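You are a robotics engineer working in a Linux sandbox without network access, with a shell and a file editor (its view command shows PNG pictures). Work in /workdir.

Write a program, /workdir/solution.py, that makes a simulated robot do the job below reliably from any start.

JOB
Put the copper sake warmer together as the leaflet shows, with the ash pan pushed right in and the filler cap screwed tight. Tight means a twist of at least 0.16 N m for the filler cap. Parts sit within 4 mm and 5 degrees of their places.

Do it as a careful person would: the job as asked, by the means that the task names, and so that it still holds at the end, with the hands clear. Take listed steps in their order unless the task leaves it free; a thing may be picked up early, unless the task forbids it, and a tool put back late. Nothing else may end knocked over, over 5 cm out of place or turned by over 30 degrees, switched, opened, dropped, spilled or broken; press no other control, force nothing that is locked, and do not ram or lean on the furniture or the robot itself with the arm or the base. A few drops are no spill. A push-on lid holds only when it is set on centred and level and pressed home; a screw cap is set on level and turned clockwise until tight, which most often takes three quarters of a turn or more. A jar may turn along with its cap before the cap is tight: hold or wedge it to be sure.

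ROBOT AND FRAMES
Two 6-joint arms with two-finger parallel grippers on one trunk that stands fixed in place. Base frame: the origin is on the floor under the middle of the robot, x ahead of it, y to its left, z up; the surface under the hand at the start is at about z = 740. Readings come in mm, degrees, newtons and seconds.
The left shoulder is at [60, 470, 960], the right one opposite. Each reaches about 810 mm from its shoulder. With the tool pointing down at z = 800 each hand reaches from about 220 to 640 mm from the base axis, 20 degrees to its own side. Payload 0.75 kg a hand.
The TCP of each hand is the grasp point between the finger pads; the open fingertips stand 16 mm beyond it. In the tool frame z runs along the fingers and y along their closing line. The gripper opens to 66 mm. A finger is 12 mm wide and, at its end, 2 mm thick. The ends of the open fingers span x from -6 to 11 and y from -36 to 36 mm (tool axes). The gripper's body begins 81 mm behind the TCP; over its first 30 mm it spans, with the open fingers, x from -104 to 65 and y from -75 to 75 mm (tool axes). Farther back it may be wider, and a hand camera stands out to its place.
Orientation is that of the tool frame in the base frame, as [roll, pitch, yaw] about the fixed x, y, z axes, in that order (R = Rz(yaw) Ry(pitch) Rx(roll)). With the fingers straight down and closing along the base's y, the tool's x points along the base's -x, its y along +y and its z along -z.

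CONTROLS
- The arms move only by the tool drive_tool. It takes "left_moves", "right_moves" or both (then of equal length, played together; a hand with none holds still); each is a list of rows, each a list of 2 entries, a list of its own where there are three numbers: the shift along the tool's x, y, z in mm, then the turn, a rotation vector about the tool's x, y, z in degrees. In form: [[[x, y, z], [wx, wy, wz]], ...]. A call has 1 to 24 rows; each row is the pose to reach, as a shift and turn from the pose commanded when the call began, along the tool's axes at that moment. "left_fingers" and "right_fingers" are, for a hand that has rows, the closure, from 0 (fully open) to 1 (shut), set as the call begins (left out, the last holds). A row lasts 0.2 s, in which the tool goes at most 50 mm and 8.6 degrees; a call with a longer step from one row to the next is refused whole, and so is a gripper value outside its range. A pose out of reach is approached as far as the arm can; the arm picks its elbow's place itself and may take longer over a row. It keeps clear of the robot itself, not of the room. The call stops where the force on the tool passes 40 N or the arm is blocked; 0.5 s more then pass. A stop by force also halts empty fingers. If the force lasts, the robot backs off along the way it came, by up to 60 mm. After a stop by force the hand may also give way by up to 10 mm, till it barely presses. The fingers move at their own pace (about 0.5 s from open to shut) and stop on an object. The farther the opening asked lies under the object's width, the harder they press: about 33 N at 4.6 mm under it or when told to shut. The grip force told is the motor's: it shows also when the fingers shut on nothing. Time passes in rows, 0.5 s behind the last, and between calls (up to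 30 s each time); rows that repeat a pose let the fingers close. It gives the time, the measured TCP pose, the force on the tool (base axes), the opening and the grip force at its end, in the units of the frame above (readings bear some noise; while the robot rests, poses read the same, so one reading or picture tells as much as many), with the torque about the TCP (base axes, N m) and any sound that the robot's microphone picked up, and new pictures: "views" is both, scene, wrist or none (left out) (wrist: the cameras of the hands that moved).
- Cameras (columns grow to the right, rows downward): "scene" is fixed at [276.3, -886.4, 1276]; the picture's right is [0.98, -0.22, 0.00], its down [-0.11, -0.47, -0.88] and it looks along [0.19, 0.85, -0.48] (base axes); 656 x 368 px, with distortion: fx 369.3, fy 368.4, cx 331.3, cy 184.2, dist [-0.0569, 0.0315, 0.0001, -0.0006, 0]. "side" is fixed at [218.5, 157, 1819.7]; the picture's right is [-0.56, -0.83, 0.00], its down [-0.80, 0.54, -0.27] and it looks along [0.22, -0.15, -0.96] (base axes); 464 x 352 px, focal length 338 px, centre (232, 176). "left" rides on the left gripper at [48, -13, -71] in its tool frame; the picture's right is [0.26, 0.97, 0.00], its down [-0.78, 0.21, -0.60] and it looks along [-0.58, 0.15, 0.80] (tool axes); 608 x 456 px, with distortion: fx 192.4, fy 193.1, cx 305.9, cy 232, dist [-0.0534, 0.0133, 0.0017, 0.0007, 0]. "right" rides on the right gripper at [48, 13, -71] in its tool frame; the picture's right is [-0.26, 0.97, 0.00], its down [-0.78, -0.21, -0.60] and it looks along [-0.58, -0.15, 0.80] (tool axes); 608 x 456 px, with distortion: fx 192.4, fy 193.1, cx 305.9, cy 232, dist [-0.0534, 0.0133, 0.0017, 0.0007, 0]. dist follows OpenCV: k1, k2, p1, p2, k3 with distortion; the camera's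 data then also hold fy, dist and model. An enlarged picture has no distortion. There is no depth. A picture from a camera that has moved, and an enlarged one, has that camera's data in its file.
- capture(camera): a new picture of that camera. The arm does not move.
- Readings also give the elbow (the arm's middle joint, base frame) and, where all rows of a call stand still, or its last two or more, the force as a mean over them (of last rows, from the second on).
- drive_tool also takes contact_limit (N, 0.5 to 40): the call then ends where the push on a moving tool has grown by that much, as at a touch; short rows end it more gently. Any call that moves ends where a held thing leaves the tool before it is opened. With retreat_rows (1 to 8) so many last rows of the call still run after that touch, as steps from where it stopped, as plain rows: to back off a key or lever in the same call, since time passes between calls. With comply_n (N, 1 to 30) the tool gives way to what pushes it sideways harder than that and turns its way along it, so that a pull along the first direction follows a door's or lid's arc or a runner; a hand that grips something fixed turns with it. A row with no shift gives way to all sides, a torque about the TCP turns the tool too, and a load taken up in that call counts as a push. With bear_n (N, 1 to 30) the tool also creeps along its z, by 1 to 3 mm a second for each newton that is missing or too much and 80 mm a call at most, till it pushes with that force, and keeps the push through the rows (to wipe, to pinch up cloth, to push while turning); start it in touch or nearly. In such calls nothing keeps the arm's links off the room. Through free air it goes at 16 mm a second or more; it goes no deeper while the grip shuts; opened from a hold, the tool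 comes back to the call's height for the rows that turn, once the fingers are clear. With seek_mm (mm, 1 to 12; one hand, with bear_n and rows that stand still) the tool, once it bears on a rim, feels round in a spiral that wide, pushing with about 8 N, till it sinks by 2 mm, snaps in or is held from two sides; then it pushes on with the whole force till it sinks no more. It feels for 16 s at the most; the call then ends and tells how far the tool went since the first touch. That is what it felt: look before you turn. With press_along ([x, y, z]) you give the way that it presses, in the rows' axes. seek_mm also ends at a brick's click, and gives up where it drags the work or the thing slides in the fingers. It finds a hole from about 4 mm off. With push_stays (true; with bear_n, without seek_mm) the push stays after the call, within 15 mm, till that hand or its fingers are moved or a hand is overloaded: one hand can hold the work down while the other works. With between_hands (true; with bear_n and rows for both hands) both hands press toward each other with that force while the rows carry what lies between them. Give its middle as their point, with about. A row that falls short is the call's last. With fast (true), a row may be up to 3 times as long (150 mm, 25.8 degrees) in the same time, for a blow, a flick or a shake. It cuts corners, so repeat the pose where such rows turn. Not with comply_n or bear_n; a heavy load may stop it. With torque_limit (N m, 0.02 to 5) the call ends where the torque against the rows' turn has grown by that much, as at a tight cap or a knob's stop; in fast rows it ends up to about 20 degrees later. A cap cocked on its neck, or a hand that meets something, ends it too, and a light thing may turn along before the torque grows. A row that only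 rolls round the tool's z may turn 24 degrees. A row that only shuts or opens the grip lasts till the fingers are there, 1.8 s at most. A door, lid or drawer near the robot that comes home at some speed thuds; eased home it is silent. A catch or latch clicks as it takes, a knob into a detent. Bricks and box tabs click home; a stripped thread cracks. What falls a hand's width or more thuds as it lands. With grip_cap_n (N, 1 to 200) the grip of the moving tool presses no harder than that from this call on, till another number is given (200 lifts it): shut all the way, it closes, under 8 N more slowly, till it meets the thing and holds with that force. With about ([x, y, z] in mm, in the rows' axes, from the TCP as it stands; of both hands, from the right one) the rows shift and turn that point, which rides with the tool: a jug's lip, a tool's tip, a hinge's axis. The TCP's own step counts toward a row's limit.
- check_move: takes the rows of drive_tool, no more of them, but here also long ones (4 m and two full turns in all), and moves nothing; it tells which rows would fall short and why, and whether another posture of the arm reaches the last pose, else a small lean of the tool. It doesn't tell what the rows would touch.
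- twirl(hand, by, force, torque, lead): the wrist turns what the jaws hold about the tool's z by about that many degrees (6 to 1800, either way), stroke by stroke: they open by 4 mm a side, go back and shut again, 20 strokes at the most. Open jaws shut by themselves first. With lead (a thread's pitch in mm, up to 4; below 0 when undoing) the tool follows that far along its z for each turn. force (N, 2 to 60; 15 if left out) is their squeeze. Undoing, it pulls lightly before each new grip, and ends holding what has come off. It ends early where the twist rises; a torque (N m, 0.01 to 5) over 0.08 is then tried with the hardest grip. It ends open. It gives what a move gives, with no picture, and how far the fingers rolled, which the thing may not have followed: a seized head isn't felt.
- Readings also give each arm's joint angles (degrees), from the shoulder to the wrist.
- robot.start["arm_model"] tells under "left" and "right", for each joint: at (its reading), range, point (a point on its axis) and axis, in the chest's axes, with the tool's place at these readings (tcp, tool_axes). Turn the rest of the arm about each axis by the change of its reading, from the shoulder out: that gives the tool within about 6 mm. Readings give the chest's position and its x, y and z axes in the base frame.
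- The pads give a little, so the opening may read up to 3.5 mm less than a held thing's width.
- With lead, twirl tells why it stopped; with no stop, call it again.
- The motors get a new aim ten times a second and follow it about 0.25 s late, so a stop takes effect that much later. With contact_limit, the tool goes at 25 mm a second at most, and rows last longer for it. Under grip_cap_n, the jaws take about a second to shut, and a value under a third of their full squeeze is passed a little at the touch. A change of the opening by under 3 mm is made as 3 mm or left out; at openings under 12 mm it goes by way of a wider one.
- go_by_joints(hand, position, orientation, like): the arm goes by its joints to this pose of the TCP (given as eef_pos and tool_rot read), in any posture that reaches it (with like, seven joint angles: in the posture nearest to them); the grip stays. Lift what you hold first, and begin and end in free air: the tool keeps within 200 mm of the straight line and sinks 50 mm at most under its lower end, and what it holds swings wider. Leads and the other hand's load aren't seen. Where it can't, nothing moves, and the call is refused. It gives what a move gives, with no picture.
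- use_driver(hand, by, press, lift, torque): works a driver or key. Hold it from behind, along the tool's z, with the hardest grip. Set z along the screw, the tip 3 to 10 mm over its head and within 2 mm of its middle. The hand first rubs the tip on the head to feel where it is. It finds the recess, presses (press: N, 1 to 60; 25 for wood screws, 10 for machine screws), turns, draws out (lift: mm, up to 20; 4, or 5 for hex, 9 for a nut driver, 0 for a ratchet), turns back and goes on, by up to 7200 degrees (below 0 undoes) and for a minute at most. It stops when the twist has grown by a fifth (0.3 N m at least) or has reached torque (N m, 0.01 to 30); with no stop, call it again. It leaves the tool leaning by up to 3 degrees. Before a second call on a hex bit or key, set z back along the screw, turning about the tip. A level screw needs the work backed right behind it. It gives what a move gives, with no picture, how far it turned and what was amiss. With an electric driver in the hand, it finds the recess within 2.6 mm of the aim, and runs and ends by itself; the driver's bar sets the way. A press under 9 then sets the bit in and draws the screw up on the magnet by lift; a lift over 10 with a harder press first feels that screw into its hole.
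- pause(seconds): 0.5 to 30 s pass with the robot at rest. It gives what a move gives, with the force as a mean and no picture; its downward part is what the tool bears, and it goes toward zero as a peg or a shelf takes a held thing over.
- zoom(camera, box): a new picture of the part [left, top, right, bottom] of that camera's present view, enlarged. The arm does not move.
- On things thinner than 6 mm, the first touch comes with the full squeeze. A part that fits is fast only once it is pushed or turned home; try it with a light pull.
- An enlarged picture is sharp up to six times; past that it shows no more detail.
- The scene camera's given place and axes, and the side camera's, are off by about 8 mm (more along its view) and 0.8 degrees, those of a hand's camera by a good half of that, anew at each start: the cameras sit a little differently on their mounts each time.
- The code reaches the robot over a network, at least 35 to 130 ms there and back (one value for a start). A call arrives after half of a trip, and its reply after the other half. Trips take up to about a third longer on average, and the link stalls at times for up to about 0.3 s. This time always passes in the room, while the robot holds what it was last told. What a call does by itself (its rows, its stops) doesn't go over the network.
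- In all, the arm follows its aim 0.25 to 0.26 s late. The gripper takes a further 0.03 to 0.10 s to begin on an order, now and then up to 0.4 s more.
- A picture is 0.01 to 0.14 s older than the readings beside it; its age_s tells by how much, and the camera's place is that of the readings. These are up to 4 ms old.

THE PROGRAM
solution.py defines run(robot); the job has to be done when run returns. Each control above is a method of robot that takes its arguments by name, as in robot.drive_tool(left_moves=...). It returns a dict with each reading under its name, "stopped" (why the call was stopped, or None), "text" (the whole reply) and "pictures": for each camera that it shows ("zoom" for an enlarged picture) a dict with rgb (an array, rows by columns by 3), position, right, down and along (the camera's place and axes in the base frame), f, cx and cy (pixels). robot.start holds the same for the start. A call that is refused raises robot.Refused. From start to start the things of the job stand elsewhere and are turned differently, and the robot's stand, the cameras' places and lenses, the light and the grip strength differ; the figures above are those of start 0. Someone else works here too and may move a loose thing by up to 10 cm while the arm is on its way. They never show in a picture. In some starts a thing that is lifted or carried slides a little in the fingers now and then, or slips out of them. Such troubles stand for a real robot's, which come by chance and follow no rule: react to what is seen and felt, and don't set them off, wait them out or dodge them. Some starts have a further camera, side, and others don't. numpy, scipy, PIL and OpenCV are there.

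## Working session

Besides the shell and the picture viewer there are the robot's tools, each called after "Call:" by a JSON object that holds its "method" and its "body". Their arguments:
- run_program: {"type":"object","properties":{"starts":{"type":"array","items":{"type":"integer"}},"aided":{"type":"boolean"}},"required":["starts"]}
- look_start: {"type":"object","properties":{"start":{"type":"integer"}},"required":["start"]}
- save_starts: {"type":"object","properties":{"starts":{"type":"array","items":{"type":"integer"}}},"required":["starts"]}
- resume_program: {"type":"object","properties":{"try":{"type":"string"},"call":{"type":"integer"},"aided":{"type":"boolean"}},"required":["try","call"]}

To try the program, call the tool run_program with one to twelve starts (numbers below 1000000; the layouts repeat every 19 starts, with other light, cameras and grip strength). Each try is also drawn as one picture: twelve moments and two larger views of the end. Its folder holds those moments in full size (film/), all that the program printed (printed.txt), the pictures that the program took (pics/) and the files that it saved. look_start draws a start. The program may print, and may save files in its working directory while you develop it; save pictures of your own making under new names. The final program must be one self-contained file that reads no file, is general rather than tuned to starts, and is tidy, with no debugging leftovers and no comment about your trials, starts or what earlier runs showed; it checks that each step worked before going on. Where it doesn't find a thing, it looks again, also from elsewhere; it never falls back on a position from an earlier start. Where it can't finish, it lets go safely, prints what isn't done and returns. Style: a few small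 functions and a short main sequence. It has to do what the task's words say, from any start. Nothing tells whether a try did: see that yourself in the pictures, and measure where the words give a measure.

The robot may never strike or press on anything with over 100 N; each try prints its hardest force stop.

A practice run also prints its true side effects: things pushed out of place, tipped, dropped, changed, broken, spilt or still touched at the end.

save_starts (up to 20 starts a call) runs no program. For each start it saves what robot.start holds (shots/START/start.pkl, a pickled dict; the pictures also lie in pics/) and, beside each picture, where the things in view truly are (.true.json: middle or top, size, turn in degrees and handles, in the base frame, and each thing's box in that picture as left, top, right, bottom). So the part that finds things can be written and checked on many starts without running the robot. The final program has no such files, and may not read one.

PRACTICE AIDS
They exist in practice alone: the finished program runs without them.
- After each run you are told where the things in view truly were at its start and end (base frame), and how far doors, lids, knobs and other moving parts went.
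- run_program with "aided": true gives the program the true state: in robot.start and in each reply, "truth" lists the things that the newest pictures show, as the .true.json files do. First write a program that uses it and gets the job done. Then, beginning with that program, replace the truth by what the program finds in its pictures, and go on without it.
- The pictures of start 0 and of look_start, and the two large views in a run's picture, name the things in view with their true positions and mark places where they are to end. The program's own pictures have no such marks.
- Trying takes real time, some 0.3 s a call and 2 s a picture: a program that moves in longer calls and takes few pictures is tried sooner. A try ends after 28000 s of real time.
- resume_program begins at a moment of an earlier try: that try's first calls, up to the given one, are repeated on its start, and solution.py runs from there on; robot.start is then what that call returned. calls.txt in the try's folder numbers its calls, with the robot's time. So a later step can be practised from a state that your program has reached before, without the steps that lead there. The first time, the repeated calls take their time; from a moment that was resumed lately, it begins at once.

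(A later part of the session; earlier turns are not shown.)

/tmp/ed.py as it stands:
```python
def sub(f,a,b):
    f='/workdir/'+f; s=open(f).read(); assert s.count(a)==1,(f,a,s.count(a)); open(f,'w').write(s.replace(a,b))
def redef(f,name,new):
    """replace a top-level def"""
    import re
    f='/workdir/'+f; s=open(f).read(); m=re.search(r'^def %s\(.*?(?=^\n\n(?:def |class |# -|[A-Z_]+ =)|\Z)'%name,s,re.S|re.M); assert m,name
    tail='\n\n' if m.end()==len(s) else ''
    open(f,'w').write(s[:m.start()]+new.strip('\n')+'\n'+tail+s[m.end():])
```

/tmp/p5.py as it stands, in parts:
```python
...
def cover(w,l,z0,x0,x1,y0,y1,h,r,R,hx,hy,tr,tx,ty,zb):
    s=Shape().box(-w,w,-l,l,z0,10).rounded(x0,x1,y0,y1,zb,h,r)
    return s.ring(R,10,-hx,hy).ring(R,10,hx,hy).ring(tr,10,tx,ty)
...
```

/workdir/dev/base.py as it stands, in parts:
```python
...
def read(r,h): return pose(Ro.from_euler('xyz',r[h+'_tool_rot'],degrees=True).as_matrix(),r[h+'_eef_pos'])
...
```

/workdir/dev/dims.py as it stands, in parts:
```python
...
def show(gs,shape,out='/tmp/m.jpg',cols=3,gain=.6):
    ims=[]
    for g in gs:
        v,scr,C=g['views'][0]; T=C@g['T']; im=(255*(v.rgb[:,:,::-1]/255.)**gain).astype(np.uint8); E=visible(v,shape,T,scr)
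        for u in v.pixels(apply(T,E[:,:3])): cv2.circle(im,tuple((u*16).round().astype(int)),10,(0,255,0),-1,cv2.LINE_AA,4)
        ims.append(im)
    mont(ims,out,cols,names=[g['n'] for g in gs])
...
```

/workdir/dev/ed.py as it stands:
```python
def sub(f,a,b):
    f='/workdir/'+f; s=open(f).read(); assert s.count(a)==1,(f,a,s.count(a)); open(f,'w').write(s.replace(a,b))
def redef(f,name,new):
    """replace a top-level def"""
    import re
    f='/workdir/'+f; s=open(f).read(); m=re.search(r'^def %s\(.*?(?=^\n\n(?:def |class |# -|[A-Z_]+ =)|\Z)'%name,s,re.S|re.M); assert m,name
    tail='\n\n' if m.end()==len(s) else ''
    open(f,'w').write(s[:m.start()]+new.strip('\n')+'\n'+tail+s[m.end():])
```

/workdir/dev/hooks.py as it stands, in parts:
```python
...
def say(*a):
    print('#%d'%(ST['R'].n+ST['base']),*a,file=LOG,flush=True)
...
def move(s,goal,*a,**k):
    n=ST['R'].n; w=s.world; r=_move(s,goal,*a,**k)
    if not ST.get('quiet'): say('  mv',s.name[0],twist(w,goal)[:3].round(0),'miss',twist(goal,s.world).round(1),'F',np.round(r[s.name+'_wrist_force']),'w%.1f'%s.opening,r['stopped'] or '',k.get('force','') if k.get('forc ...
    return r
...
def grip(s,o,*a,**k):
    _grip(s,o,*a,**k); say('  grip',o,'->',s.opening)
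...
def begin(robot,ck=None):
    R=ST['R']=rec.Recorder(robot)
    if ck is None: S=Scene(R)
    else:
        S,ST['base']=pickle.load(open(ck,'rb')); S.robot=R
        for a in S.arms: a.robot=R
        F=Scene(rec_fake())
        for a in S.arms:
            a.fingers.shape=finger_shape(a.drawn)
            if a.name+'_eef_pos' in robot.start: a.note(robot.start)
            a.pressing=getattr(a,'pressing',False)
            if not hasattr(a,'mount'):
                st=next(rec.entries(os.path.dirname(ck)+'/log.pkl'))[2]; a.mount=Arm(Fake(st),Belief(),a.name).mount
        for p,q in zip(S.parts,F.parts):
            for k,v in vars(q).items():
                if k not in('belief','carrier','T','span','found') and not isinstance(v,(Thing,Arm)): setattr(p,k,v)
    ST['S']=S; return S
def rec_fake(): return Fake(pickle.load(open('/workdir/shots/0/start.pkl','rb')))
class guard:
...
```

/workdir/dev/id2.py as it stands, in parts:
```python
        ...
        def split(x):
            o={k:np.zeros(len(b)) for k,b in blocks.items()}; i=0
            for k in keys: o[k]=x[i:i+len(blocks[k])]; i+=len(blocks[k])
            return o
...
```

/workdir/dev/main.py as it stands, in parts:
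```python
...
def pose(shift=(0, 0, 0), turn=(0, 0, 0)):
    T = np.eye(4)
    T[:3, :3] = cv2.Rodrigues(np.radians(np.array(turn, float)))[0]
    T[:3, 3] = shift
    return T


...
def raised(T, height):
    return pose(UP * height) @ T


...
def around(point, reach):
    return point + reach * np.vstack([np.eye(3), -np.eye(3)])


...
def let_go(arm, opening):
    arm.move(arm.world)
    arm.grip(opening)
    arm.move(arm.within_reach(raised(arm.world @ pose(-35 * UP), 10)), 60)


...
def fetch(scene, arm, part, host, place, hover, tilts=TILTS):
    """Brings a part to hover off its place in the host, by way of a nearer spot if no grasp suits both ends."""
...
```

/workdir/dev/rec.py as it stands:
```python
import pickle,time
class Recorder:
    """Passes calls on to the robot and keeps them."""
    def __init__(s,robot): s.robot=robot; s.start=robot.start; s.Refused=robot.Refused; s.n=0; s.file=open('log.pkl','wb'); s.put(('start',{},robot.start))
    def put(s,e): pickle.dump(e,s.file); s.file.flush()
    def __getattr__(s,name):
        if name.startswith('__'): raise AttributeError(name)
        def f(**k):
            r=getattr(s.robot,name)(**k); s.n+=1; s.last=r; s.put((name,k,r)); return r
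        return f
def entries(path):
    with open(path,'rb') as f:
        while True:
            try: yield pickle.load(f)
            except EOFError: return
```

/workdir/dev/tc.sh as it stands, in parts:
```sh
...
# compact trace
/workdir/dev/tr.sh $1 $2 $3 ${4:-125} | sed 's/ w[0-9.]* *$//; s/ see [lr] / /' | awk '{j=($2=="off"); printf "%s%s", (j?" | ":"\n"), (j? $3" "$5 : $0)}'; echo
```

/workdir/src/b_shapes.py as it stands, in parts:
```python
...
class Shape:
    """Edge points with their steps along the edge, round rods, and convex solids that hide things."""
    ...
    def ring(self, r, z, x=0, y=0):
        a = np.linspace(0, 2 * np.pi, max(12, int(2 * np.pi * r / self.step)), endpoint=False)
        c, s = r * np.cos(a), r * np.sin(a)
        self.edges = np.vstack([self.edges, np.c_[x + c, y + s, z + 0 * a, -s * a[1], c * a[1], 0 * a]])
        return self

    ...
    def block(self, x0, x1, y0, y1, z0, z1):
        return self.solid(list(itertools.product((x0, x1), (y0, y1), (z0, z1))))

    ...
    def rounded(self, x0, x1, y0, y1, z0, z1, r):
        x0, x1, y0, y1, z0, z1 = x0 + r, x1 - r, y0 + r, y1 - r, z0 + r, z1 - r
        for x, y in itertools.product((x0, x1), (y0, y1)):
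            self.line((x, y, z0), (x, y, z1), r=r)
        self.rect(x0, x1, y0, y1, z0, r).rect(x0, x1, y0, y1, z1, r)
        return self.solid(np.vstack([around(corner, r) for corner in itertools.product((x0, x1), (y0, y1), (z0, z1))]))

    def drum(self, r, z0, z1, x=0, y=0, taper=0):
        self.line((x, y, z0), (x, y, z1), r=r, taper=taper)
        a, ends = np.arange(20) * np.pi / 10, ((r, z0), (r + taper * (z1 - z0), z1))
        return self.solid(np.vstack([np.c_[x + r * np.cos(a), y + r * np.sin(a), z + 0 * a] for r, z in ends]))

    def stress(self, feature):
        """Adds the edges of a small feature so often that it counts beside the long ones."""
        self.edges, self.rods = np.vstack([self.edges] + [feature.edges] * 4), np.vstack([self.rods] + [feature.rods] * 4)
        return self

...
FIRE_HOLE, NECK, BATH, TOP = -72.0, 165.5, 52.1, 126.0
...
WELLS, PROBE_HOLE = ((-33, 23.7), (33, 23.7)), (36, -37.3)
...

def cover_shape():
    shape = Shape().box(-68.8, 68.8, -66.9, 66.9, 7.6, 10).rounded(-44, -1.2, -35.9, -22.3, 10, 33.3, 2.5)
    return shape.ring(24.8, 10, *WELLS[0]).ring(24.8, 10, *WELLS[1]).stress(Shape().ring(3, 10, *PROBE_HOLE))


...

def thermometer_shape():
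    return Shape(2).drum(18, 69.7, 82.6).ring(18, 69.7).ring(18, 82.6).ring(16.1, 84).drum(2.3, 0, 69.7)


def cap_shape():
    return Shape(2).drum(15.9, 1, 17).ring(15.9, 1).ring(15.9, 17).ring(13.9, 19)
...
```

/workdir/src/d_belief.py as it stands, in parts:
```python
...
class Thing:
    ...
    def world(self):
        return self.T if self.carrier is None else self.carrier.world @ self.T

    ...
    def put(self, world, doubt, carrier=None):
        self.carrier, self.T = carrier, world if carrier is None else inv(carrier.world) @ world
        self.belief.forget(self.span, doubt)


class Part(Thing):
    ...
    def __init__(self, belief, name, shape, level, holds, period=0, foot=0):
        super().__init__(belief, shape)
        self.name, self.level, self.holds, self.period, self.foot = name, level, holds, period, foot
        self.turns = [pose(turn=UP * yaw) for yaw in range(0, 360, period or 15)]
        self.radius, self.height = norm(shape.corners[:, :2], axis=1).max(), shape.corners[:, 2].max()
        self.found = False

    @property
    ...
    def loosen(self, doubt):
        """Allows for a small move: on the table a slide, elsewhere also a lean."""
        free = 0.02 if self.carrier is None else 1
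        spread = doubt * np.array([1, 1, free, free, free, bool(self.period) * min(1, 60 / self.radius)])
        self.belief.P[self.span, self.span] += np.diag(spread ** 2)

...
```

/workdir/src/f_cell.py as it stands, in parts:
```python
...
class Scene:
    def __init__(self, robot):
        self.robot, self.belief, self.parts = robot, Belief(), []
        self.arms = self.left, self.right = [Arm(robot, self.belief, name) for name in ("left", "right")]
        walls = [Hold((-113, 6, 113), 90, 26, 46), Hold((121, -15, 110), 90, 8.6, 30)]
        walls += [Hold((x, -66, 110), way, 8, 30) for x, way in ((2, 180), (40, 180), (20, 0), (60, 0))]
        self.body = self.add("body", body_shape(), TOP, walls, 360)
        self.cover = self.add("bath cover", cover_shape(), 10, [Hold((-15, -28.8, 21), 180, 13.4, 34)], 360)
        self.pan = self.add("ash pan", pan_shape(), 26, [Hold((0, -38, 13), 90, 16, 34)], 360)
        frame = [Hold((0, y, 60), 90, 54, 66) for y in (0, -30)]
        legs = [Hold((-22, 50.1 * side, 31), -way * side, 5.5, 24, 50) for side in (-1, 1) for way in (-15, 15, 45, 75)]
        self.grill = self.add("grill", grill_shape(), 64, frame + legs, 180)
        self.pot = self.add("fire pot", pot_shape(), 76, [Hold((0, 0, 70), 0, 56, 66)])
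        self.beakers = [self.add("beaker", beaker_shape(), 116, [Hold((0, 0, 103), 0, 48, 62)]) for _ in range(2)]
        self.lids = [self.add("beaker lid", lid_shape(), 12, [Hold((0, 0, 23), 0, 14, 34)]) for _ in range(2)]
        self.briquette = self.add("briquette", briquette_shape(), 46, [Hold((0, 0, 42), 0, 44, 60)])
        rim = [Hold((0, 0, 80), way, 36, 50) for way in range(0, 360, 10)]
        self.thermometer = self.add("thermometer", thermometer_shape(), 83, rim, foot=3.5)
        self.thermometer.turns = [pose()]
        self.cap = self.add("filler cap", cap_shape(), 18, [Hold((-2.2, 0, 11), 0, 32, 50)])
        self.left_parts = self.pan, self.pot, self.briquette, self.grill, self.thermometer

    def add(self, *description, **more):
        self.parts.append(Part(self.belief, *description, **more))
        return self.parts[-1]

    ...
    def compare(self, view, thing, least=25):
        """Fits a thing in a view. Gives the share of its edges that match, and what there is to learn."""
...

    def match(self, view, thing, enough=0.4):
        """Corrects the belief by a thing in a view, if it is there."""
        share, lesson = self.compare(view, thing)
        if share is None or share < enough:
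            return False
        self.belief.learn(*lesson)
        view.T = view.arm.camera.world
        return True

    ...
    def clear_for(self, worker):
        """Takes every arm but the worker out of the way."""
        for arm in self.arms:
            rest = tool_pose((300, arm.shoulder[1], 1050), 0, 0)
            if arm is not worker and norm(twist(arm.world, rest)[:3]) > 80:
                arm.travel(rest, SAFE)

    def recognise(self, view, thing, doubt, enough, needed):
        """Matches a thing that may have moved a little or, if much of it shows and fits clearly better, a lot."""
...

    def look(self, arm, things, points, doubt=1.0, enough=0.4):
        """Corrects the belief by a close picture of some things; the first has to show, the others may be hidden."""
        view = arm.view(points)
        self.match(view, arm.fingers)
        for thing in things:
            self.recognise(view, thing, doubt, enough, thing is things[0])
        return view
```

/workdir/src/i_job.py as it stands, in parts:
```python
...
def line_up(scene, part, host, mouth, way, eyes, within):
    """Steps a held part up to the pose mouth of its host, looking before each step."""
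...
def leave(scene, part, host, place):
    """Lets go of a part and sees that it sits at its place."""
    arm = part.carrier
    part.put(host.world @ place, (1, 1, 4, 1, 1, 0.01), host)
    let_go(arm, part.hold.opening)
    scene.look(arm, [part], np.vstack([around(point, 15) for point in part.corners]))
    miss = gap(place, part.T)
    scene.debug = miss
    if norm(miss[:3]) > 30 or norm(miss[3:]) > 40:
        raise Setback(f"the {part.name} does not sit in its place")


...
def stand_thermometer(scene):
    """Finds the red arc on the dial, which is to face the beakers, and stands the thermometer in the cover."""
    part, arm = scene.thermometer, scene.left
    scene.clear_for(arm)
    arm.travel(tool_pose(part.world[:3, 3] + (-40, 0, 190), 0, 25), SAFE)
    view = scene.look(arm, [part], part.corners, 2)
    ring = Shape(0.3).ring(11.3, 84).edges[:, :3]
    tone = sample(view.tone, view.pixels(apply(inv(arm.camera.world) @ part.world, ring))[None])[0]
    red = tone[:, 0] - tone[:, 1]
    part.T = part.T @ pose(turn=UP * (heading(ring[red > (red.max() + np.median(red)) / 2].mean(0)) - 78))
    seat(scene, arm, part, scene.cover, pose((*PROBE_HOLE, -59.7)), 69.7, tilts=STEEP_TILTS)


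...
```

```bash
cd /workdir/dev; cat > _e.py <<'EOF'
from ed import *
redef('src/b_shapes.py','cover_shape','''
def cover_shape(seated=False):
    """The rim of the seated cover is copper on copper and does not show."""
    shape = (Shape.block if seated else Shape.box)(Shape(), -68.8, 68.8, -66.9, 66.9, 7.6, 10)
    shape.rounded(-44, -1.2, -35.9, -22.3, 10, 33.3, 2.5).ring(24.8, 10, *WELLS[0]).ring(24.8, 10, *WELLS[1])
    return shape.stress(Shape().ring(3, 10, *PROBE_HOLE))
''')
redef('src/b_shapes.py','thermometer_shape','''
def thermometer_shape():
    shape = Shape(2).drum(18, 70, 83).ring(17.8, 70).ring(18, 83).ring(15.8, 84).drum(2.45, 4, 70)
    return shape.stress(Shape().drum(0.6, 0, 4, taper=0.46)).block(-0.5, 0.5, -0.5, 0.5, 0, 4)
''')
sub('src/d_belief.py','''        self.found = False
''','''        self.found, self.seated = False, shape
''')
sub('src/f_cell.py','''        self.pan = self.add(''','''        self.cover.seated = cover_shape(seated=True)
        self.pan = self.add(''')
sub('src/f_cell.py','''    def match(self, view, thing, enough=0.4):
        """Corrects the belief by a thing in a view, if it is there."""
        share, lesson = self.compare(view, thing)
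''','''    def match(self, view, thing, enough=0.4, least=25):
        """Corrects the belief by a thing in a view, if it is there."""
        share, lesson = self.compare(view, thing, least)
''')
sub('src/f_cell.py','''    def look(self, arm, things, points, doubt=1.0, enough=0.4):
        """Corrects the belief by a close picture of some things; the first has to show, the others may be hidden."""
        view = arm.view(points)
        self.match(view, arm.fingers)
        for thing in things:
            self.recognise(view, thing, doubt, enough, thing is things[0])
        return view
''','''    def look(self, arm, part, points, doubt=1.0, enough=0.4, host=None):
        """Corrects the belief by a close picture of a part, and of a host with all that it sits in, if they show."""
        view, hosts = arm.view(points), []
        while host is not None:
            host, hosts = host.carrier, [host] + hosts
        self.match(view, arm.fingers)
        for thing in sorted(hosts + [part], key=lambda thing: isinstance(thing.carrier, Part)):
            if thing is part or thing.carrier is None:
                self.recognise(view, thing, doubt, enough, thing is part)
            else:
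                thing.loosen(0.1)
                self.match(view, thing, enough, 14)
        return view
''')
import re
for f in ('g_hands','h_body','i_job'):
    p='/workdir/src/%s.py'%f; s=open(p).read()
    s=re.sub(r'scene\.look\((\w+), \[(\w+)\], ',r'scene.look(\1, \2, ',s)
    s=re.sub(r'scene\.look\((\w+), \[(\w+), (\w+)\], (.*)\)\n',r'scene.look(\1, \2, \4, host=\3)\n',s)
    open(p,'w').write(s)
sub('src/i_job.py','''    part.put(host.world @ place, (1, 1, 4, 1, 1, 0.01), host)
    let_go(arm, part.hold.opening)
    scene.look(arm, part, np.vstack([around(point, 15) for point in part.corners]))
''','''    part.put(host.world @ place, (1, 1, 4, 1, 1, 0.01), host)
    part.shape = part.seated
    let_go(arm, part.hold.opening)
    scene.look(arm, part, np.vstack([around(point, 25) for point in part.corners]), 0.3, host=host)
''')
sub('src/i_job.py',"-59.7)), 69.7,","-60)), 70,")
sub('dev/hooks.py',"if k not in('belief','carrier','T','span','found') and not isinstance(v,(Thing,Arm)): setattr(p,k,v)","if k not in('belief','carrier','T','span','found') and not isinstance(v,(Thing,Arm)): setattr(p,k,v)\n            if isinstance(p.carrier,Part): p.shape=p.seated")
EOF
python _e.py; grep -n "scene.look" ../src/*.py | cut -c1-190
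cat > ../solution.py <<'EOF'
import sys; sys.path.insert(0,'/workdir/dev')
from hooks import *
def run(robot):
    S=begin(robot,'/workdir/runs/033_start9/ck_11.pkl')
    with guard():
        cap,body,arm=S.cap,S.body,S.right
        place = fetch(S, arm, cap, body, pose((NECK, 0, 127)), 36 * UP, [0])
        M.line_up(S, cap, body, raised(place, 11), -UP, [arm], 0.6)
        arm.move(body.world @ raised(place, 3) @ inv(cap.T), 20, force=-2 * UP)
        total=0
        def turned(a):
            axis=body.world@pose((NECK,0,0))
            return axis@pose(turn=-UP*a)@inv(axis)@arm.world
        def rep(r): say('T',total,'j6',r['right_joint angles'][6],'z',r['right_eef_pos'][2],'cmd',gap(arm.reading,arm.command)[[2,5]].round(1),'F',r['right_wrist_force'],'M',r['right_wrist_torque'],'w',r['right_width'],r['text'].split('hardest at 40 N')[-1].strip()[:80])
        ST['quiet']=True
        for stroke in range(4):
            while True:
                r=arm.move(turned(10),130,force=-2*UP); total+=10; rep(r)
                if abs(r['right_wrist_torque'][2])>0.3 or r['right_joint angles'][6]>135: break
            if abs(r['right_wrist_torque'][2])>0.3: break
            ST['quiet']=False; S.look(arm,cap,cap.corners,0.3,host=body); say('cap in body',(inv(body.world)@cap.world)[:3,3].round(1),(inv(body.world)@cap.world)[:3,2].round(3))
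            cap.put(cap.world,[.3]*5+[.01],body)
            arm.move(arm.world); arm.grip(50); T0=arm.world
            for k in range(3):
                axis=body.world@pose((NECK,0,0)); arm.move(axis@pose(turn=UP*85*(k+1))@inv(axis)@T0,300)
            arm.grip(0); cap.put(cap.world,[.5]*5+[.01],arm); ST['quiet']=True
        ST['quiet']=False
        M.leave(S,cap,body,place); say(S.debug)
        S.clear_for(None)
EOF
```

```text
../src/g_hands.py:58:    scene.look(arm, part, np.vstack([part.corners, around(arm.world[:3, 3], 30)]), 2, 0.5)
../src/g_hands.py:61:        scene.look(arm, part, around(apply(part.world @ grasp, PINCH), 45), 0.3, 0.45)
../src/g_hands.py:83:    scene.look(arm, part, part.corners)
../src/g_hands.py:108:    scene.look(arm, part, part.corners)
../src/g_hands.py:112:    scene.look(arm, part, around(goal[:3, 3], part.radius + 20))
../src/h_body.py:44:    scene.look(arm, body, body.corners, enough=0.55)
../src/i_job.py:18:        scene.look(eye, part, apply(host.world @ goal, part.shape.corners), doubt, host=host)
../src/i_job.py:55:    scene.look(arm, part, np.vstack([around(point, 25) for point in part.corners]), 0.3, host=host)
../src/i_job.py:65:    scene.look(arm, part, np.vstack([part.corners, host.corners]), host=host)
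../src/i_job.py:75:        scene.look(eye, pan, np.vstack([pan.corners, apply(body.world, [(80, -70, 50), (-125, -70, TOP)])]), 0.5, host=body)
../src/i_job.py:92:    scene.look(eye, body, apply(body.world, around((FIRE_HOLE, -70, 40), 70)))
../src/i_job.py:104:    view = scene.look(arm, part, part.corners, 2)
```

Call:
{"method": "resume_program", "body": {"try": "033_start9", "call": 587}}

```text
start 9: the program ran to its end; ended at 1039 s after 158 calls; force stops 0; side effects: none; picture: runs/035_start9/film.png
truly, at the start (base frame, mm): copper warmer body middle [570.0, -40.0, 809.0], turned -89.0 degrees; ash pan middle [446.0, 184.0, 755.0], turned -87.0 degrees; iron fire pot middle [544.0, 289.0, 778.0], turned -88.0 degrees; charcoal briquette middle [418.0, 310.0, 763.0], turned -64.0 degrees; snack grill middle [643.0, 192.0, 772.0], turned -3.0 degrees; bath cover middle [504.0, -390.0, 757.0], turned -94.0 degrees; tin beaker middle [630.0, -258.0, 798.0], turned -92.0 degrees; beaker lid middle [368.0, -43.0, 754.0], turned -89.0 degrees; tin beaker middle [643.0, -327.0, 798.0], turned -97.0 degrees; beaker lid middle [453.0, -188.0, 754.0], turned -101.0 degrees; sake thermometer middle [629.0, 354.0, 786.0], turned -90.0 degrees; filler cap middle [421.0, 61.0, 749.0], turned -90.0 degrees
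truly, at the end (base frame, mm): copper warmer body middle [471.0, -18.0, 809.0], turned -107.0 degrees; ash pan middle [457.0, 90.0, 768.0], turned -107.0 degrees; iron fire pot middle [500.0, 76.0, 844.0], turned -123.0 degrees; charcoal briquette middle [500.0, 75.0, 875.0], turned -82.0 degrees; snack grill middle [500.0, 78.0, 882.0], turned 73.0 degrees; bath cover middle [464.0, -42.0, 876.0], turned -108.0 degrees; tin beaker middle [496.0, -19.0, 842.0], turned -35.0 degrees; beaker lid middle [477.0, -82.0, 907.0], turned -106.0 degrees; tin beaker middle [477.0, -82.0, 842.0], turned -69.0 degrees; beaker lid middle [496.0, -19.0, 907.0], turned -118.0 degrees; sake thermometer middle [419.0, -65.0, 841.0], turned -112.0 degrees; filler cap middle [430.0, -150.0, 876.0], turned 26.0 degrees
```

```bash
cd /workdir; grep -v "  see\| off " runs/035_start9/trace.txt | sed -n '14,400p' | sed 's/cmd//; s/ \+/ /g' | awk '/ T /{n++; if(n%3 && n<60) next} {print}' | cut -c1-130 | tail -110
```

```text
#600 mv r [ 0. 0. 60.] miss [-0.2 0.4 -0.6 -0.2 -0. 0.2] F [-1. -1. -8.] w30.7 
#601 carry filler cap
#602 mv r [ 0. 0. 140.] miss [-0.8 0. -0.2 -0. -0.1 -0. ] F [ 2. 1. -8.] w30.7 
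#603 mv r [108. 8. 0.] miss [-2. -0.4 -1.8 -0.1 0.2 0.1] F [-12. -9. -3.] w30.7 
#604 mv r [ 2. 0. -35.] miss [-0.2 1.1 0.5 0.1 0.1 0. ] F [1. 1. 5.] w30.7 
#604 line_up filler cap body
#606 mv r [ 1. -1. -15.] miss [ 0.2 -0.5 0.7 0.2 0. -0.2] F [2. 2. 4.] w30.7 
#608 mv r [ 0. 1. -7.] miss [ 0.6 -0.4 -0.1 0.1 -0.2 0.1] F [2. 2. 4.] w30.7 
#610 mv r [-1. 1. -2.] miss [ 0.9 -0.7 -1.1 -0.4 0.3 0.1] F [-9. -9. -0.] w30.7 
#612 mv r [-1. 1. 1.] miss [ 1.6 0.3 -1.2 -0.1 -0.1 0.1] F [13. 12. -2.] w30.7 
#614 mv r [-2. -0. 1.] miss [-0.4 0. -0.5 -0.1 -0.1 0.1] F [13. 12. -2.] w30.7 
#616 mv r [ 0. -0. -10.] miss [-0.1 0. 1.1 -0. 0.1 -0.3] F [ 5. 4. 12.] w30.7 [-0. -0. -2.]
#619 T 30 j6 25.5 z 892.8 [-1.9 0.2] F [3.1, 2.1, -5.8] M [0.03, -0.33, 0.1] w 30.7 
#622 T 60 j6 55.6 z 892.8 [-2.1 0.4] F [10.9, 9.8, -3.4] M [-0.34, 0.04, 0.06] w 30.7 
#625 T 90 j6 85.7 z 892.9 [-0.1 -0. ] F [6.8, 5.8, -2.8] M [-0.05, 0.17, 0.02] w 30.7 
#628 T 120 j6 115.7 z 892.6 [6.8 0. ] F [-11.9, -10.8, 0.8] M [0.25, -0.29, 0.06] w 30.7 
#631 cap in body [165.1 1.2 130.7] [-0.01 0. 1. ]
#632 mv r [0. 0. 0.] miss [-0.5 0.6 -0.3 0.1 0.1 -0.1] F [-11. -8. -1.] w30.7 
#633 grip 50 -> 49.6
#634 mv r [0. 1. 0.] miss [-0.7 0.4 0.4 0. -0. -0.3] F [ 9. 9. -2.] w49.6 
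#635 mv r [-0. -0. -0.] miss [1.1 0.7 1.9 0.2 0.1 0.1] F [-11. -8. -1.] w49.6 
#636 mv r [-2. -2. -2.] miss [ 1.7 0.4 1.2 -0.2 -0.3 0.1] F [-8. -7. -1.] w49.6 
#637 grip 0 -> 31.4
#638 T 150 j6 -110.0 z 893.2 [-2.1 0.3] F [10.3, 9.0, 1.0] M [-0.26, 0.35, 0.03] w 31.4 
#641 T 180 j6 -80.9 z 892.7 [-2.2 0.5] F [13.5, 12.5, -0.8] M [-0.34, 0.3, 0.04] w 31.4 
#644 T 210 j6 -51.5 z 892.6 [6.8 0.4] F [-8.1, -7.6, 0.7] M [0.19, -0.08, 0.02] w 31.4 
#647 T 240 j6 -21.7 z 892.6 [6.9 0.1] F [-9.7, -8.2, 2.7] M [0.2, -0.01, 0.06] w 31.4 
#650 T 270 j6 8.0 z 892.5 [6.8 0. ] F [-12.0, -10.9, 2.4] M [0.23, -0.14, 0.04] w 31.4 
#653 T 300 j6 37.0 z 892.3 [7. 0.6] F [-11.8, -10.6, 0.5] M [0.34, -0.16, 0.09] w 31.4 
#656 T 330 j6 65.7 z 892.1 [7. 0.4] F [-12.4, -10.0, 1.6] M [0.29, -0.27, 0.09] w 31.4 
#659 T 360 j6 94.1 z 891.9 [7.1 0.4] F [-7.6, -6.9, 1.8] M [0.12, -0.12, 0.06] w 31.4 
#662 T 390 j6 122.6 z 891.6 [7. 0.5] F [-9.5, -8.9, 2.1] M [0.11, -0.16, 0.05] w 31.4 
#665 cap in body [165.3 1.2 129.1] [-0.01 0.01 1. ]
#666 mv r [0. 0. 0.] miss [-0.3 0.6 -0.2 0.1 0.1 -0.1] F [6. 6. 8.] w31.4 
#667 grip 50 -> 50.2
#668 mv r [-1. 1. 0.] miss [-0.9 0.2 -0.4 0.2 -0.2 -0.3] F [ 6. 5. -3.] w50.2 
#669 mv r [ 0. -1. 0.] miss [ 1.3 -0.5 0.3 -0. -0. 0.3] F [11. 11. -2.] w50.2 
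#670 mv r [-0. -0. -0.] miss [ 0.4 0.7 0. 0. -0. -0.2] F [-10. -9. -0.] w50.2 
#671 grip 0 -> 30.7
#672 T 420 j6 -104.9 z 889.0 [-2. 0.3] F [7.2, 6.6, -3.1] M [0.0, -0.16, 0.13] w 30.7 
#675 T 450 j6 -76.3 z 889.0 [-2. 0.5] F [13.5, 12.7, -1.0] M [-0.15, 0.12, 0.02] w 30.7 
#678 T 480 j6 -46.8 z 889.0 [-1.6 0.2] F [6.5, 6.0, -3.7] M [0.2, -0.1, 0.02] w 30.7 
#681 T 510 j6 -16.6 z 889.0 [6.8 0.4] F [-6.1, -7.7, 0.8] M [0.44, 0.11, 0.04] w 30.7 
#684 T 540 j6 13.5 z 889.0 [ 6.7 -0. ] F [-8.9, -9.0, 2.6] M [0.55, 0.03, 0.02] w 30.7 
#687 T 570 j6 43.1 z 889.0 [6.8 0.1] F [-7.6, -8.3, 0.0] M [0.55, -0.14, 0.05] w 30.7 
#690 T 600 j6 71.1 z 888.6 [7. 0.7] F [-9.7, -7.6, 0.0] M [0.14, -0.19, 0.08] w 30.7 
#691 T 610 j6 80.1 z 888.5 [7. 0.9] F [-9.5, -9.3, 0.3] M [0.2, -0.42, 0.09] w 30.7 
#692 T 620 j6 89.1 z 888.4 [7. 1.] F [-8.3, -8.9, 2.2] M [0.11, -0.19, 0.08] w 30.7 
#693 T 630 j6 98.1 z 888.2 [6.9 0.7] F [-11.8, -9.6, -0.5] M [0.22, -0.56, 0.08] w 30.7 
#694 T 640 j6 107.4 z 888.1 [7. 0.7] F [-5.6, -5.2, 2.4] M [0.01, -0.02, 0.09] w 30.7 
#695 T 650 j6 116.5 z 888.0 [7. 0.7] F [-10.6, -9.5, 0.0] M [0.07, -0.47, 0.1] w 30.7 
#696 T 660 j6 125.9 z 887.9 [6.9 0.5] F [-8.3, -6.3, 0.6] M [0.0, -0.28, 0.06] w 30.7 
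#697 T 670 j6 135.2 z 887.8 [1.2 0.7] F [10.4, 10.8, 2.0] M [-0.23, 0.14, 0.04] w 30.7 
#698 cap in body [164.9 1.4 128.5] [-0. -0. 1.]
#699 mv r [0. 0. 0.] miss [-0.6 0.9 -0.1 0.1 0.1 -0. ] F [ 4. 5. -0.] w30.7 
#700 grip 50 -> 49.6
#701 mv r [-1. 0. 0.] miss [-1.2 -0.6 0.3 -0.1 0.2 -0. ] F [14. 11. -2.] w49.6 
#702 mv r [ 1. -0. -0.] miss [ 0.4 0. -0.3 0.1 0.2 0.1] F [ 8. 8. -2.] w49.6 
#703 mv r [ 0. -1. 0.] miss [ 0.4 0.5 0.4 0.1 -0.4 0. ] F [-7. -7. 0.] w49.6 
#704 grip 0 -> 31.4
#705 T 680 j6 -111.9 z 887.8 [-2. 0.5] F [12.0, 10.0, 0.2] M [-0.13, 0.12, 0.09] w 31.4 
#706 T 690 j6 -102.0 z 887.8 [-2. 0.4] F [12.4, 11.0, 0.3] M [-0.13, 0.28, 0.03] w 31.4 
#707 T 700 j6 -92.1 z 887.9 [-1.9 0.4] F [11.3, 11.9, -1.5] M [-0.15, 0.12, 0.05] w 31.4 
#708 T 710 j6 -82.4 z 888.0 [-1.9 0.4] F [7.5, 7.2, -3.4] M [-0.05, -0.08, 0.06] w 31.4 
#709 T 720 j6 -72.4 z 888.0 [-2. 0.5] F [10.9, 10.6, -1.3] M [-0.09, 0.27, 0.0] w 31.4 
#710 T 730 j6 -62.4 z 888.0 [-2. 0.5] F [10.9, 9.2, -2.2] M [-0.24, 0.34, 0.07] w 31.4 
#711 T 740 j6 -52.1 z 888.1 [1.4 0.1] F [-3.9, -4.5, -1.7] M [0.2, 0.18, 0.02] w 31.4 
#712 T 750 j6 -42.3 z 888.1 [6.8 0.4] F [-1.5, -1.7, 4.3] M [-0.07, 0.23, 0.01] w 31.4 
#713 T 760 j6 -32.6 z 888.1 [6.8 0.6] F [-6.2, -6.3, 2.2] M [0.19, 0.03, 0.03] w 31.4 
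#714 T 770 j6 -22.6 z 888.1 [6.9 0.1] F [-7.9, -7.8, 1.8] M [0.35, 0.09, 0.02] w 31.4 
#715 T 780 j6 -12.8 z 888.1 [6.9 0.2] F [-9.3, -7.8, 2.1] M [0.31, -0.02, 0.07] w 31.4 
#716 T 790 j6 -2.9 z 888.0 [6.8 0.1] F [-9.5, -8.8, 1.3] M [0.37, -0.02, 0.03] w 31.4 
#717 T 800 j6 6.6 z 887.9 [7. 0.6] F [-6.4, -3.6, 3.1] M [-0.09, 0.12, 0.05] w 31.4 
#718 T 810 j6 15.9 z 887.9 [7.1 0.7] F [-3.2, -1.8, 4.6] M [0.05, 0.12, 0.1] w 31.4 
#719 T 820 j6 25.3 z 887.8 [7. 0.6] F [-5.0, -4.7, 3.1] M [0.09, 0.05, 0.1] w 31.4 
#720 T 830 j6 34.8 z 887.6 [6.9 0.4] F [-8.2, -8.2, 1.4] M [0.28, -0.13, 0.12] w 31.4 
#721 T 840 j6 44.3 z 887.5 [7. 0.5] F [-2.9, -1.9, 4.9] M [-0.06, 0.15, 0.08] w 31.4 
#722 T 850 j6 53.2 z 887.4 [7. 0.9] F [-2.7, -2.5, 4.4] M [0.0, 0.14, 0.1] w 31.4 
#723 T 860 j6 62.4 z 887.2 [5.9 0.4] F [3.3, 3.5, 3.5] M [0.16, -0.04, 0.04] w 31.4 
#724 T 870 j6 71.4 z 887.2 [-1.8 0.9] F [8.1, 7.4, -3.9] M [0.15, -0.21, 0.09] w 31.4 
#725 T 880 j6 80.8 z 887.1 [-1.9 0.6] F [12.8, 10.5, -2.2] M [0.01, -0.02, 0.04] w 31.4 
#726 T 890 j6 90.1 z 887.1 [-1.8 0.7] F [10.0, 9.0, -2.0] M [0.09, 0.03, 0.04] w 31.4 
#727 T 900 j6 99.6 z 887.0 [-2. 0.3] F [9.7, 7.7, -2.5] M [0.08, 0.11, 0.01] w 31.4 
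#728 T 910 j6 109.2 z 886.8 [-2.1 0.3] F [10.0, 7.8, -1.1] M [0.06, -0.03, 0.02] w 31.4 
#729 T 920 j6 118.2 z 886.7 [-2. 0.9] F [12.9, 10.8, 0.0] M [-0.2, 0.11, 0.09] w 31.4 
#730 T 930 j6 127.1 z 886.6 [-2. 0.9] F [12.8, 11.3, 0.0] M [-0.2, 0.04, 0.11] w 31.4 
#731 T 940 j6 136.2 z 886.5 [-2. 0.9] F [13.4, 11.4, -2.2] M [-0.25, -0.09, 0.1] w 31.4 
#732 cap in body [163.8 1.1 128.3] [0.04 0.01 1. ]
#733 mv r [0. 0. 0.] miss [-0.9 0.7 -0.4 0. 0.1 -0. ] F [ 8. 6. -5.] w31.4 
#734 grip 50 -> 50.2
#735 mv r [-0. 2. 0.] miss [ 1. -0.8 -0. -0.3 -0. 0.1] F [-10. -9. -1.] w50.2 
#736 mv r [-3. 1. 0.] miss [-0.2 0.4 0.5 0.1 0. 0. ] F [12. 11. -2.] w50.2 
#737 mv r [ 0. -2. -1.] miss [-1.2 -0.2 0.3 0.1 0.1 -0. ] F [ 9. 8. -3.] w50.2 
#738 grip 0 -> 31.4
#738 leave filler cap body
#739 mv r [0. 0. 0.] miss [ 0. -0.1 -0. 0. -0. -0. ] F [ 9. 8. -0.] w31.4 
#740 grip 50 -> 50.2
#741 mv r [-2. -2. 45.] miss [0.6 0.9 0.7 0. 0.2 0.2] F [-1. -0. -7.] w50.2 
#742 [0.48 0.31 1.24 0.21 0.08 0. ]
#743 mv r [ 0. 0. 45.] miss [-1.1 -0.3 -0.9 0. -0. 0.3] F [ 2. 1. -6.] w50.2 
#744 mv r [ -61. -159. 35.] miss [-0.9 -0.5 0.7 0.4 -0.1 0.3] F [10. 5. 2.] w50.2 
#745 mv r [ -60. -159. 35.] miss [-2.1 1. -1.4 0.7 -0.2 -0.5] F [ 7. -0. 2.] w50.2 
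#745 mv r [-123. -318. 71.] miss [-2.1 1. -1.4 0.7 -0.2 -0.5] F [ 7. -0. 2.] w50.2 
```

```bash
cd /workdir; python - <<'EOF'
import sys,pickle; sys.path.insert(0,'dev')
import rec
keys={}
for i,(n,k,r) in enumerate(rec.entries('runs/035_start9/log.pkl')):
    for key in r:
        if not key.startswith(('left','right','chest')) : keys.setdefault(key,[]).append(i)
    for l in r.get('text','').split('\n'):
        if l and not l.startswith(('left_','right_','chest','clock','stops so','zoom','picture')): print(i,l[:150])
print({k:len(v) for k,v in keys.items()})
EOF
cat > solution.py <<'EOF'
def show(tag,r):
    print(tag,r['clock'],r['right_eef_pos'][2],'j6',r['right_joint angles'][6],r['right_wrist_torque'][2],'w',r['right_width'],r['stopped'] or '',r.get('sound',''))
def run(robot):
    for k in range(40):
        r=robot.drive_tool(right_moves=[[[0,0,0.03],[0,0,5]],[[0,0,0.03],[0,0,5]],[[0,0,0.03],[0,0,5]]]); 
        if k%4==0 or abs(r['right_wrist_torque'][2])>0.11: show(k,r)
        if abs(r['right_wrist_torque'][2])>0.3: break
EOF
```

```text
0 2.28 times; it has an f, cx and cy of its own
1 left joints allow a turn about the tool's z of: [200.0, -140.0]
2 left joints allow a turn about the tool's z of: [200.0, -140.0]
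3 left joints allow a turn about the tool's z of: [170.0, -170.0]
4 right joints allow a turn about the tool's z of: [170.0, -170.0]
5 right joints allow a turn about the tool's z of: [190.0, -160.0]
6 right joints allow a turn about the tool's z of: [210.0, -130.0]
7 right joints allow a turn about the tool's z of: [210.0, -130.0]
8 2.93 times; it has an f, cx and cy of its own
9 right joints allow a turn about the tool's z of: [210.0, -130.0]
10 2.74 times; it has an f, cx and cy of its own
11 right joints allow a turn about the tool's z of: [210.0, -130.0]
12 right joints allow a turn about the tool's z of: [210.0, -130.0]
13 right joints allow a turn about the tool's z of: [210.0, -130.0]
14 5.05 times; it has an f, cx and cy of its own
15 right joints allow a turn about the tool's z of: [210.0, -130.0]
16 right joints allow a turn about the tool's z of: [180.0, -170.0]
17 right joints allow a turn about the tool's z of: [180.0, -170.0]
18 5.69 times; it has an f, cx and cy of its own
19 right joints allow a turn about the tool's z of: [180.0, -170.0]
20 5.36 times; it has an f, cx and cy of its own
21 right joints allow a turn about the tool's z of: [180.0, -170.0]
22 5.23 times; it has an f, cx and cy of its own
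23 right joints allow a turn about the tool's z of: [180.0, -170.0]
24 5.13 times; it has an f, cx and cy of its own
25 right joints allow a turn about the tool's z of: [180.0, -170.0]
26 5.09 times; it has an f, cx and cy of its own
27 right joints allow a turn about the tool's z of: [180.0, -170.0]
28 5.18 times; it has an f, cx and cy of its own
29 right joints allow a turn about the tool's z of: [180.0, -170.0]
30 right joints allow a turn about the tool's z of: [170.0, -180.0]
31 right joints allow a turn about the tool's z of: [160.0, -190.0]
32 right joints allow a turn about the tool's z of: [150.0, -200.0]
33 right joints allow a turn about the tool's z of: [140.0, -210.0]
34 right joints allow a turn about the tool's z of: [120.0, -220.0]
35 right joints allow a turn about the tool's z of: [110.0, -230.0]
36 right joints allow a turn about the tool's z of: [110.0, -240.0]
37 right joints allow a turn about the tool's z of: [100.0, -250.0]
38 right joints allow a turn about the tool's z of: [90.0, -260.0]
39 right joints allow a turn about the tool's z of: [70.0, -270.0]
40 right joints allow a turn about the tool's z of: [70.0, -280.0]
41 right joints allow a turn about the tool's z of: [50.0, -290.0]
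42 right joints allow a turn about the tool's z of: [40.0, -300.0]
43 right joints allow a turn about the tool's z of: [30.0, -310.0]
44 5.09 times; it has an f, cx and cy of its own
45 right joints allow a turn about the tool's z of: [30.0, -310.0]
46 right joints allow a turn about the tool's z of: [30.0, -310.0]
47 right joints allow a turn about the tool's z of: [120.0, -220.0]
48 right joints allow a turn about the tool's z of: [210.0, -140.0]
49 right joints allow a turn about the tool's z of: [290.0, -50.0]
50 right joints allow a turn about the tool's z of: [290.0, -50.0]
51 right joints allow a turn about the tool's z of: [280.0, -60.0]
52 right joints allow a turn about the tool's z of: [270.0, -70.0]
53 right joints allow a turn about the tool's z of: [260.0, -80.0]
54 right joints allow a turn about the tool's z of: [250.0, -90.0]
55 right joints allow a turn about the tool's z of: [240.0, -100.0]
56 right joints allow a turn about the tool's z of: [230.0, -110.0]
57 right joints allow a turn about the tool's z of: [220.0, -120.0]
58 right joints allow a turn about the tool's z of: [210.0, -130.0]
59 right joints allow a turn about the tool's z of: [200.0, -140.0]
60 right joints allow a turn about the tool's z of: [190.0, -150.0]
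61 right joints allow a turn about the tool's z of: [180.0, -160.0]
62 right joints allow a turn about the tool's z of: [170.0, -170.0]
63 right joints allow a turn about the tool's z of: [160.0, -180.0]
64 right joints allow a turn about the tool's z of: [150.0, -190.0]
65 right joints allow a turn about the tool's z of: [140.0, -200.0]
66 right joints allow a turn about the tool's z of: [130.0, -210.0]
67 right joints allow a turn about the tool's z of: [120.0, -220.0]
68 right joints allow a turn about the tool's z of: [110.0, -230.0]
69 right joints allow a turn about the tool's z of: [110.0, -240.0]
70 right joints allow a turn about the tool's z of: [100.0, -250.0]
71 right joints allow a turn about the tool's z of: [90.0, -260.0]
72 right joints allow a turn about the tool's z of: [80.0, -270.0]
73 right joints allow a turn about the tool's z of: [70.0, -280.0]
74 right joints allow a turn about the tool's z of: [60.0, -280.0]
75 right joints allow a turn about the tool's z of: [50.0, -290.0]
76 right joints allow a turn about the tool's z of: [40.0, -300.0]
77 right joints allow a turn about the tool's z of: [30.0, -310.0]
78 5.18 times; it has an f, cx and cy of its own
79 right joints allow a turn about the tool's z of: [30.0, -310.0]
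80 right joints allow a turn about the tool's z of: [30.0, -310.0]
81 right joints allow a turn about the tool's z of: [110.0, -230.0]
82 right joints allow a turn about the tool's z of: [200.0, -140.0]
83 right joints allow a turn about the tool's z of: [290.0, -60.0]
84 right joints allow a turn about the tool's z of: [290.0, -60.0]
85 right joints allow a turn about the tool's z of: [280.0, -70.0]
86 right joints allow a turn about the tool's z of: [270.0, -80.0]
87 right joints allow a turn about the tool's z of: [260.0, -90.0]
88 right joints allow a turn about the tool's z of: [250.0, -100.0]
89 right joints allow a turn about the tool's z of: [240.0, -110.0]
90 right joints allow a turn about the tool's z of: [230.0, -120.0]
91 right joints allow a turn about the tool's z of: [220.0, -120.0]
92 right joints allow a turn about the tool's z of: [210.0, -130.0]
93 right joints allow a turn about the tool's z of: [200.0, -140.0]
94 right joints allow a turn about the tool's z of: [190.0, -160.0]
95 right joints allow a turn about the tool's z of: [180.0, -160.0]
96 right joints allow a turn about the tool's z of: [170.0, -180.0]
97 right joints allow a turn about the tool's z of: [160.0, -180.0]
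98 right joints allow a turn about the tool's z of: [150.0, -190.0]
99 right joints allow a turn about the tool's z of: [140.0, -200.0]
100 right joints allow a turn about the tool's z of: [130.0, -210.0]
101 right joints allow a turn about the tool's z of: [120.0, -220.0]
102 right joints allow a turn about the tool's z of: [110.0, -230.0]
103 right joints allow a turn about the tool's z of: [100.0, -240.0]
104 right joints allow a turn about the tool's z of: [90.0, -250.0]
105 right joints allow a turn about the tool's z of: [80.0, -260.0]
106 right joints allow a turn about the tool's z of: [70.0, -270.0]
107 right joints allow a turn about the tool's z of: [60.0, -280.0]
108 right joints allow a turn about the tool's z of: [50.0, -290.0]
109 right joints allow a turn about the tool's z of: [50.0, -300.0]
110 right joints allow a turn about the tool's z of: [40.0, -310.0]
111 5.13 times; it has an f, cx and cy of its own
112 right joints allow a turn about the tool's z of: [40.0, -310.0]
113 right joints allow a turn about the tool's z of: [40.0, -310.0]
114 right joints allow a turn about the tool's z of: [120.0, -220.0]
115 right joints allow a turn about the tool's z of: [210.0, -140.0]
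116 right joints allow a turn about the tool's z of: [290.0, -50.0]
117 right joints allow a turn about the tool's z of: [290.0, -50.0]
118 right joints allow a turn about the tool's z of: [280.0, -60.0]
119 right joints allow a turn about the tool's z of: [270.0, -70.0]
120 right joints allow a turn about the tool's z of: [260.0, -80.0]
121 right joints allow a turn about the tool's z of: [250.0, -90.0]
122 right joints allow a turn about the tool's z of: [240.0, -100.0]
123 right joints allow a turn about the tool's z of: [230.0, -110.0]
124 right joints allow a turn about the tool's z of: [220.0, -120.0]
125 right joints allow a turn about the tool's z of: [210.0, -130.0]
126 right joints allow a turn about the tool's z of: [200.0, -140.0]
127 right joints allow a turn about the tool's z of: [190.0, -150.0]
128 right joints allow a turn about the tool's z of: [180.0, -160.0]
129 right joints allow a turn about the tool's z of: [170.0, -170.0]
130 right joints allow a turn about the tool's z of: [160.0, -180.0]
131 right joints allow a turn about the tool's z of: [150.0, -190.0]
132 right joints allow a turn about the tool's z of: [150.0, -200.0]
133 right joints allow a turn about the tool's z of: [140.0, -210.0]
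134 right joints allow a turn about the tool's z of: [130.0, -220.0]
135 right joints allow a turn about the tool's z of: [120.0, -230.0]
136 right joints allow a turn about the tool's z of: [110.0, -230.0]
137 right joints allow a turn about the tool's z of: [100.0, -240.0]
138 right joints allow a turn about the tool's z of: [90.0, -250.0]
139 right joints allow a turn about the tool's z of: [80.0, -260.0]
140 right joints allow a turn about the tool's z of: [70.0, -270.0]
141 right joints allow a turn about the tool's z of: [60.0, -280.0]
142 right joints allow a turn about the tool's z of: [50.0, -290.0]
143 right joints allow a turn about the tool's z of: [40.0, -300.0]
144 right joints allow a turn about the tool's z of: [30.0, -310.0]
145 5.13 times; it has an f, cx and cy of its own
146 right joints allow a turn about the tool's z of: [40.0, -310.0]
147 right joints allow a turn about the tool's z of: [40.0, -310.0]
148 right joints allow a turn about the tool's z of: [120.0, -230.0]
149 right joints allow a turn about the tool's z of: [200.0, -140.0]
150 right joints allow a turn about the tool's z of: [290.0, -60.0]
151 right joints allow a turn about the tool's z of: [290.0, -60.0]
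152 right joints allow a turn about the tool's z of: [290.0, -60.0]
153 right joints allow a turn about the tool's z of: [290.0, -60.0]
154 right joints allow a turn about the tool's z of: [290.0, -60.0]
155 3.56 times; it has an f, cx and cy of its own
156 right joints allow a turn about the tool's z of: [290.0, -60.0]
157 right joints allow a turn about the tool's z of: [220.0, -120.0]
158 right joints allow a turn about the tool's z of: [170.0, -170.0]
{'stopped': 159, 'text': 159, 'clock': 145, 'stops so far': 145, '2.28 times; it has an f, cx and cy of its own': 1, 'pictures': 159, 'arm_model': 1, '2.93 times; it has an f, cx and cy of its own': 1, '2.74 times; it has an f, cx and cy of its own': 1, '5.05 times; it has an f, cx and cy of its own': 1, '5.69 times; it has an f, cx and cy of its own': 1, '5.36 times; it has an f, cx and cy of its own': 1, '5.23 times; it has an f, cx and cy of its own': 1, '5.13 times; it has an f, cx and cy of its own': 3, '5.09 times; it has an f, cx and cy of its own': 2, '5.18 times; it has an f, cx and cy of its own': 2, '3.56 times; it has an f, cx and cy of its own': 1}
```

Call:
{"method": "resume_program", "body": {"try": "035_start9", "call": 738}}

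```text
start 9: the program ran to its end; ended at 1072 s after 40 calls; force stops 0; side effects: kd cap is still touched; picture: runs/036_start9/film.png
truly, at the start (base frame, mm): copper warmer body middle [570.0, -40.0, 809.0], turned -89.0 degrees; ash pan middle [446.0, 184.0, 755.0], turned -87.0 degrees; iron fire pot middle [544.0, 289.0, 778.0], turned -88.0 degrees; charcoal briquette middle [418.0, 310.0, 763.0], turned -64.0 degrees; snack grill middle [643.0, 192.0, 772.0], turned -3.0 degrees; bath cover middle [504.0, -390.0, 757.0], turned -94.0 degrees; tin beaker middle [630.0, -258.0, 798.0], turned -92.0 degrees; beaker lid middle [368.0, -43.0, 754.0], turned -89.0 degrees; tin beaker middle [643.0, -327.0, 798.0], turned -97.0 degrees; beaker lid middle [453.0, -188.0, 754.0], turned -101.0 degrees; sake thermometer middle [629.0, 354.0, 786.0], turned -90.0 degrees; filler cap middle [421.0, 61.0, 749.0], turned -90.0 degrees
truly, at the end (base frame, mm): copper warmer body middle [471.0, -19.0, 809.0], turned -107.0 degrees; ash pan middle [457.0, 90.0, 768.0], turned -107.0 degrees; iron fire pot middle [500.0, 76.0, 844.0], turned -123.0 degrees; charcoal briquette middle [500.0, 75.0, 875.0], turned -82.0 degrees; snack grill middle [500.0, 77.0, 882.0], turned 73.0 degrees; bath cover middle [464.0, -42.0, 876.0], turned -108.0 degrees; tin beaker middle [496.0, -19.0, 842.0], turned -35.0 degrees; beaker lid middle [477.0, -82.0, 907.0], turned -106.0 degrees; tin beaker middle [477.0, -82.0, 842.0], turned -69.0 degrees; beaker lid middle [496.0, -19.0, 907.0], turned -118.0 degrees; sake thermometer middle [418.0, -66.0, 841.0], turned -112.0 degrees; filler cap middle [430.0, -150.0, 876.0], turned -139.0 degrees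; sake warmer leaflet middle [839.0, 7.0, 873.0], turned -79.0 degrees
0 1025.6 887.8 j6 -110.4 0.11 w 31.4  
4 1030.2 888.0 j6 -90.2 0.09 w 31.4  
5 1031.4 888.0 j6 -85.3 0.15 w 31.4  
8 1034.8 888.3 j6 -70.0 0.04 w 31.4  
12 1039.4 888.2 j6 -50.4 0.08 w 31.4  
14 1041.8 888.4 j6 -39.9 0.12 w 31.0  
16 1044.0 888.5 j6 -30.0 0.08 w 31.0  
20 1048.7 889.1 j6 -10.0 0.12 w 31.0  
24 1053.3 889.3 j6 9.4 0.1 w 31.0  
25 1054.5 889.4 j6 14.5 0.12 w 31.0  
28 1057.9 889.6 j6 29.6 0.11 w 31.0  
29 1059.1 889.7 j6 34.0 0.17 w 31.0  
30 1060.2 889.7 j6 38.9 0.16 w 31.0  
31 1061.4 889.7 j6 43.7 0.19 w 31.0  
32 1062.5 889.6 j6 48.6 0.28 w 31.0  
33 1063.7 889.6 j6 53.5 0.28 w 31.0  
34 1064.8 889.6 j6 59.3 0.16 w 31.0  
36 1067.2 889.6 j6 69.3 0.16 w 30.1  
37 1068.3 889.7 j6 73.5 0.21 w 30.1
```

```bash
cd /workdir; cat > solution.py <<'EOF'
def show(robot,tag,r):
    t=robot.capture(camera='right').get('truth',[])
    t=[x for x in (t if isinstance(t,list) else t.get('things',[])) if 'cap' in x['name']]
    print(tag,'z',r['right_eef_pos'][2],'j6',r['right_joint angles'][6],'M',r['right_wrist_torque'][2],'w',r['right_width'],r['right_grasp_force'],(r['stopped'] or '')[:60],[l for l in r['text'].split('\n') if 'sound' in l or 'heard' in l],t[0] if tag=='A' and t else t and t[0]['yaw'])
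def spin(robot,a,n,**k): return robot.drive_tool(right_moves=[[[0,0,0],[0,0,a*min(1,(i+1)/n)]] for i in range(n+2)],**k)
def run(robot):
    show(robot,'A',spin(robot,260,22,torque_limit=0.12))
    for k in range(12): show(robot,k,spin(robot,5,1))
    for k in range(5): show(robot,-k,spin(robot,-4,1))
EOF
```

```text
(no output)
```

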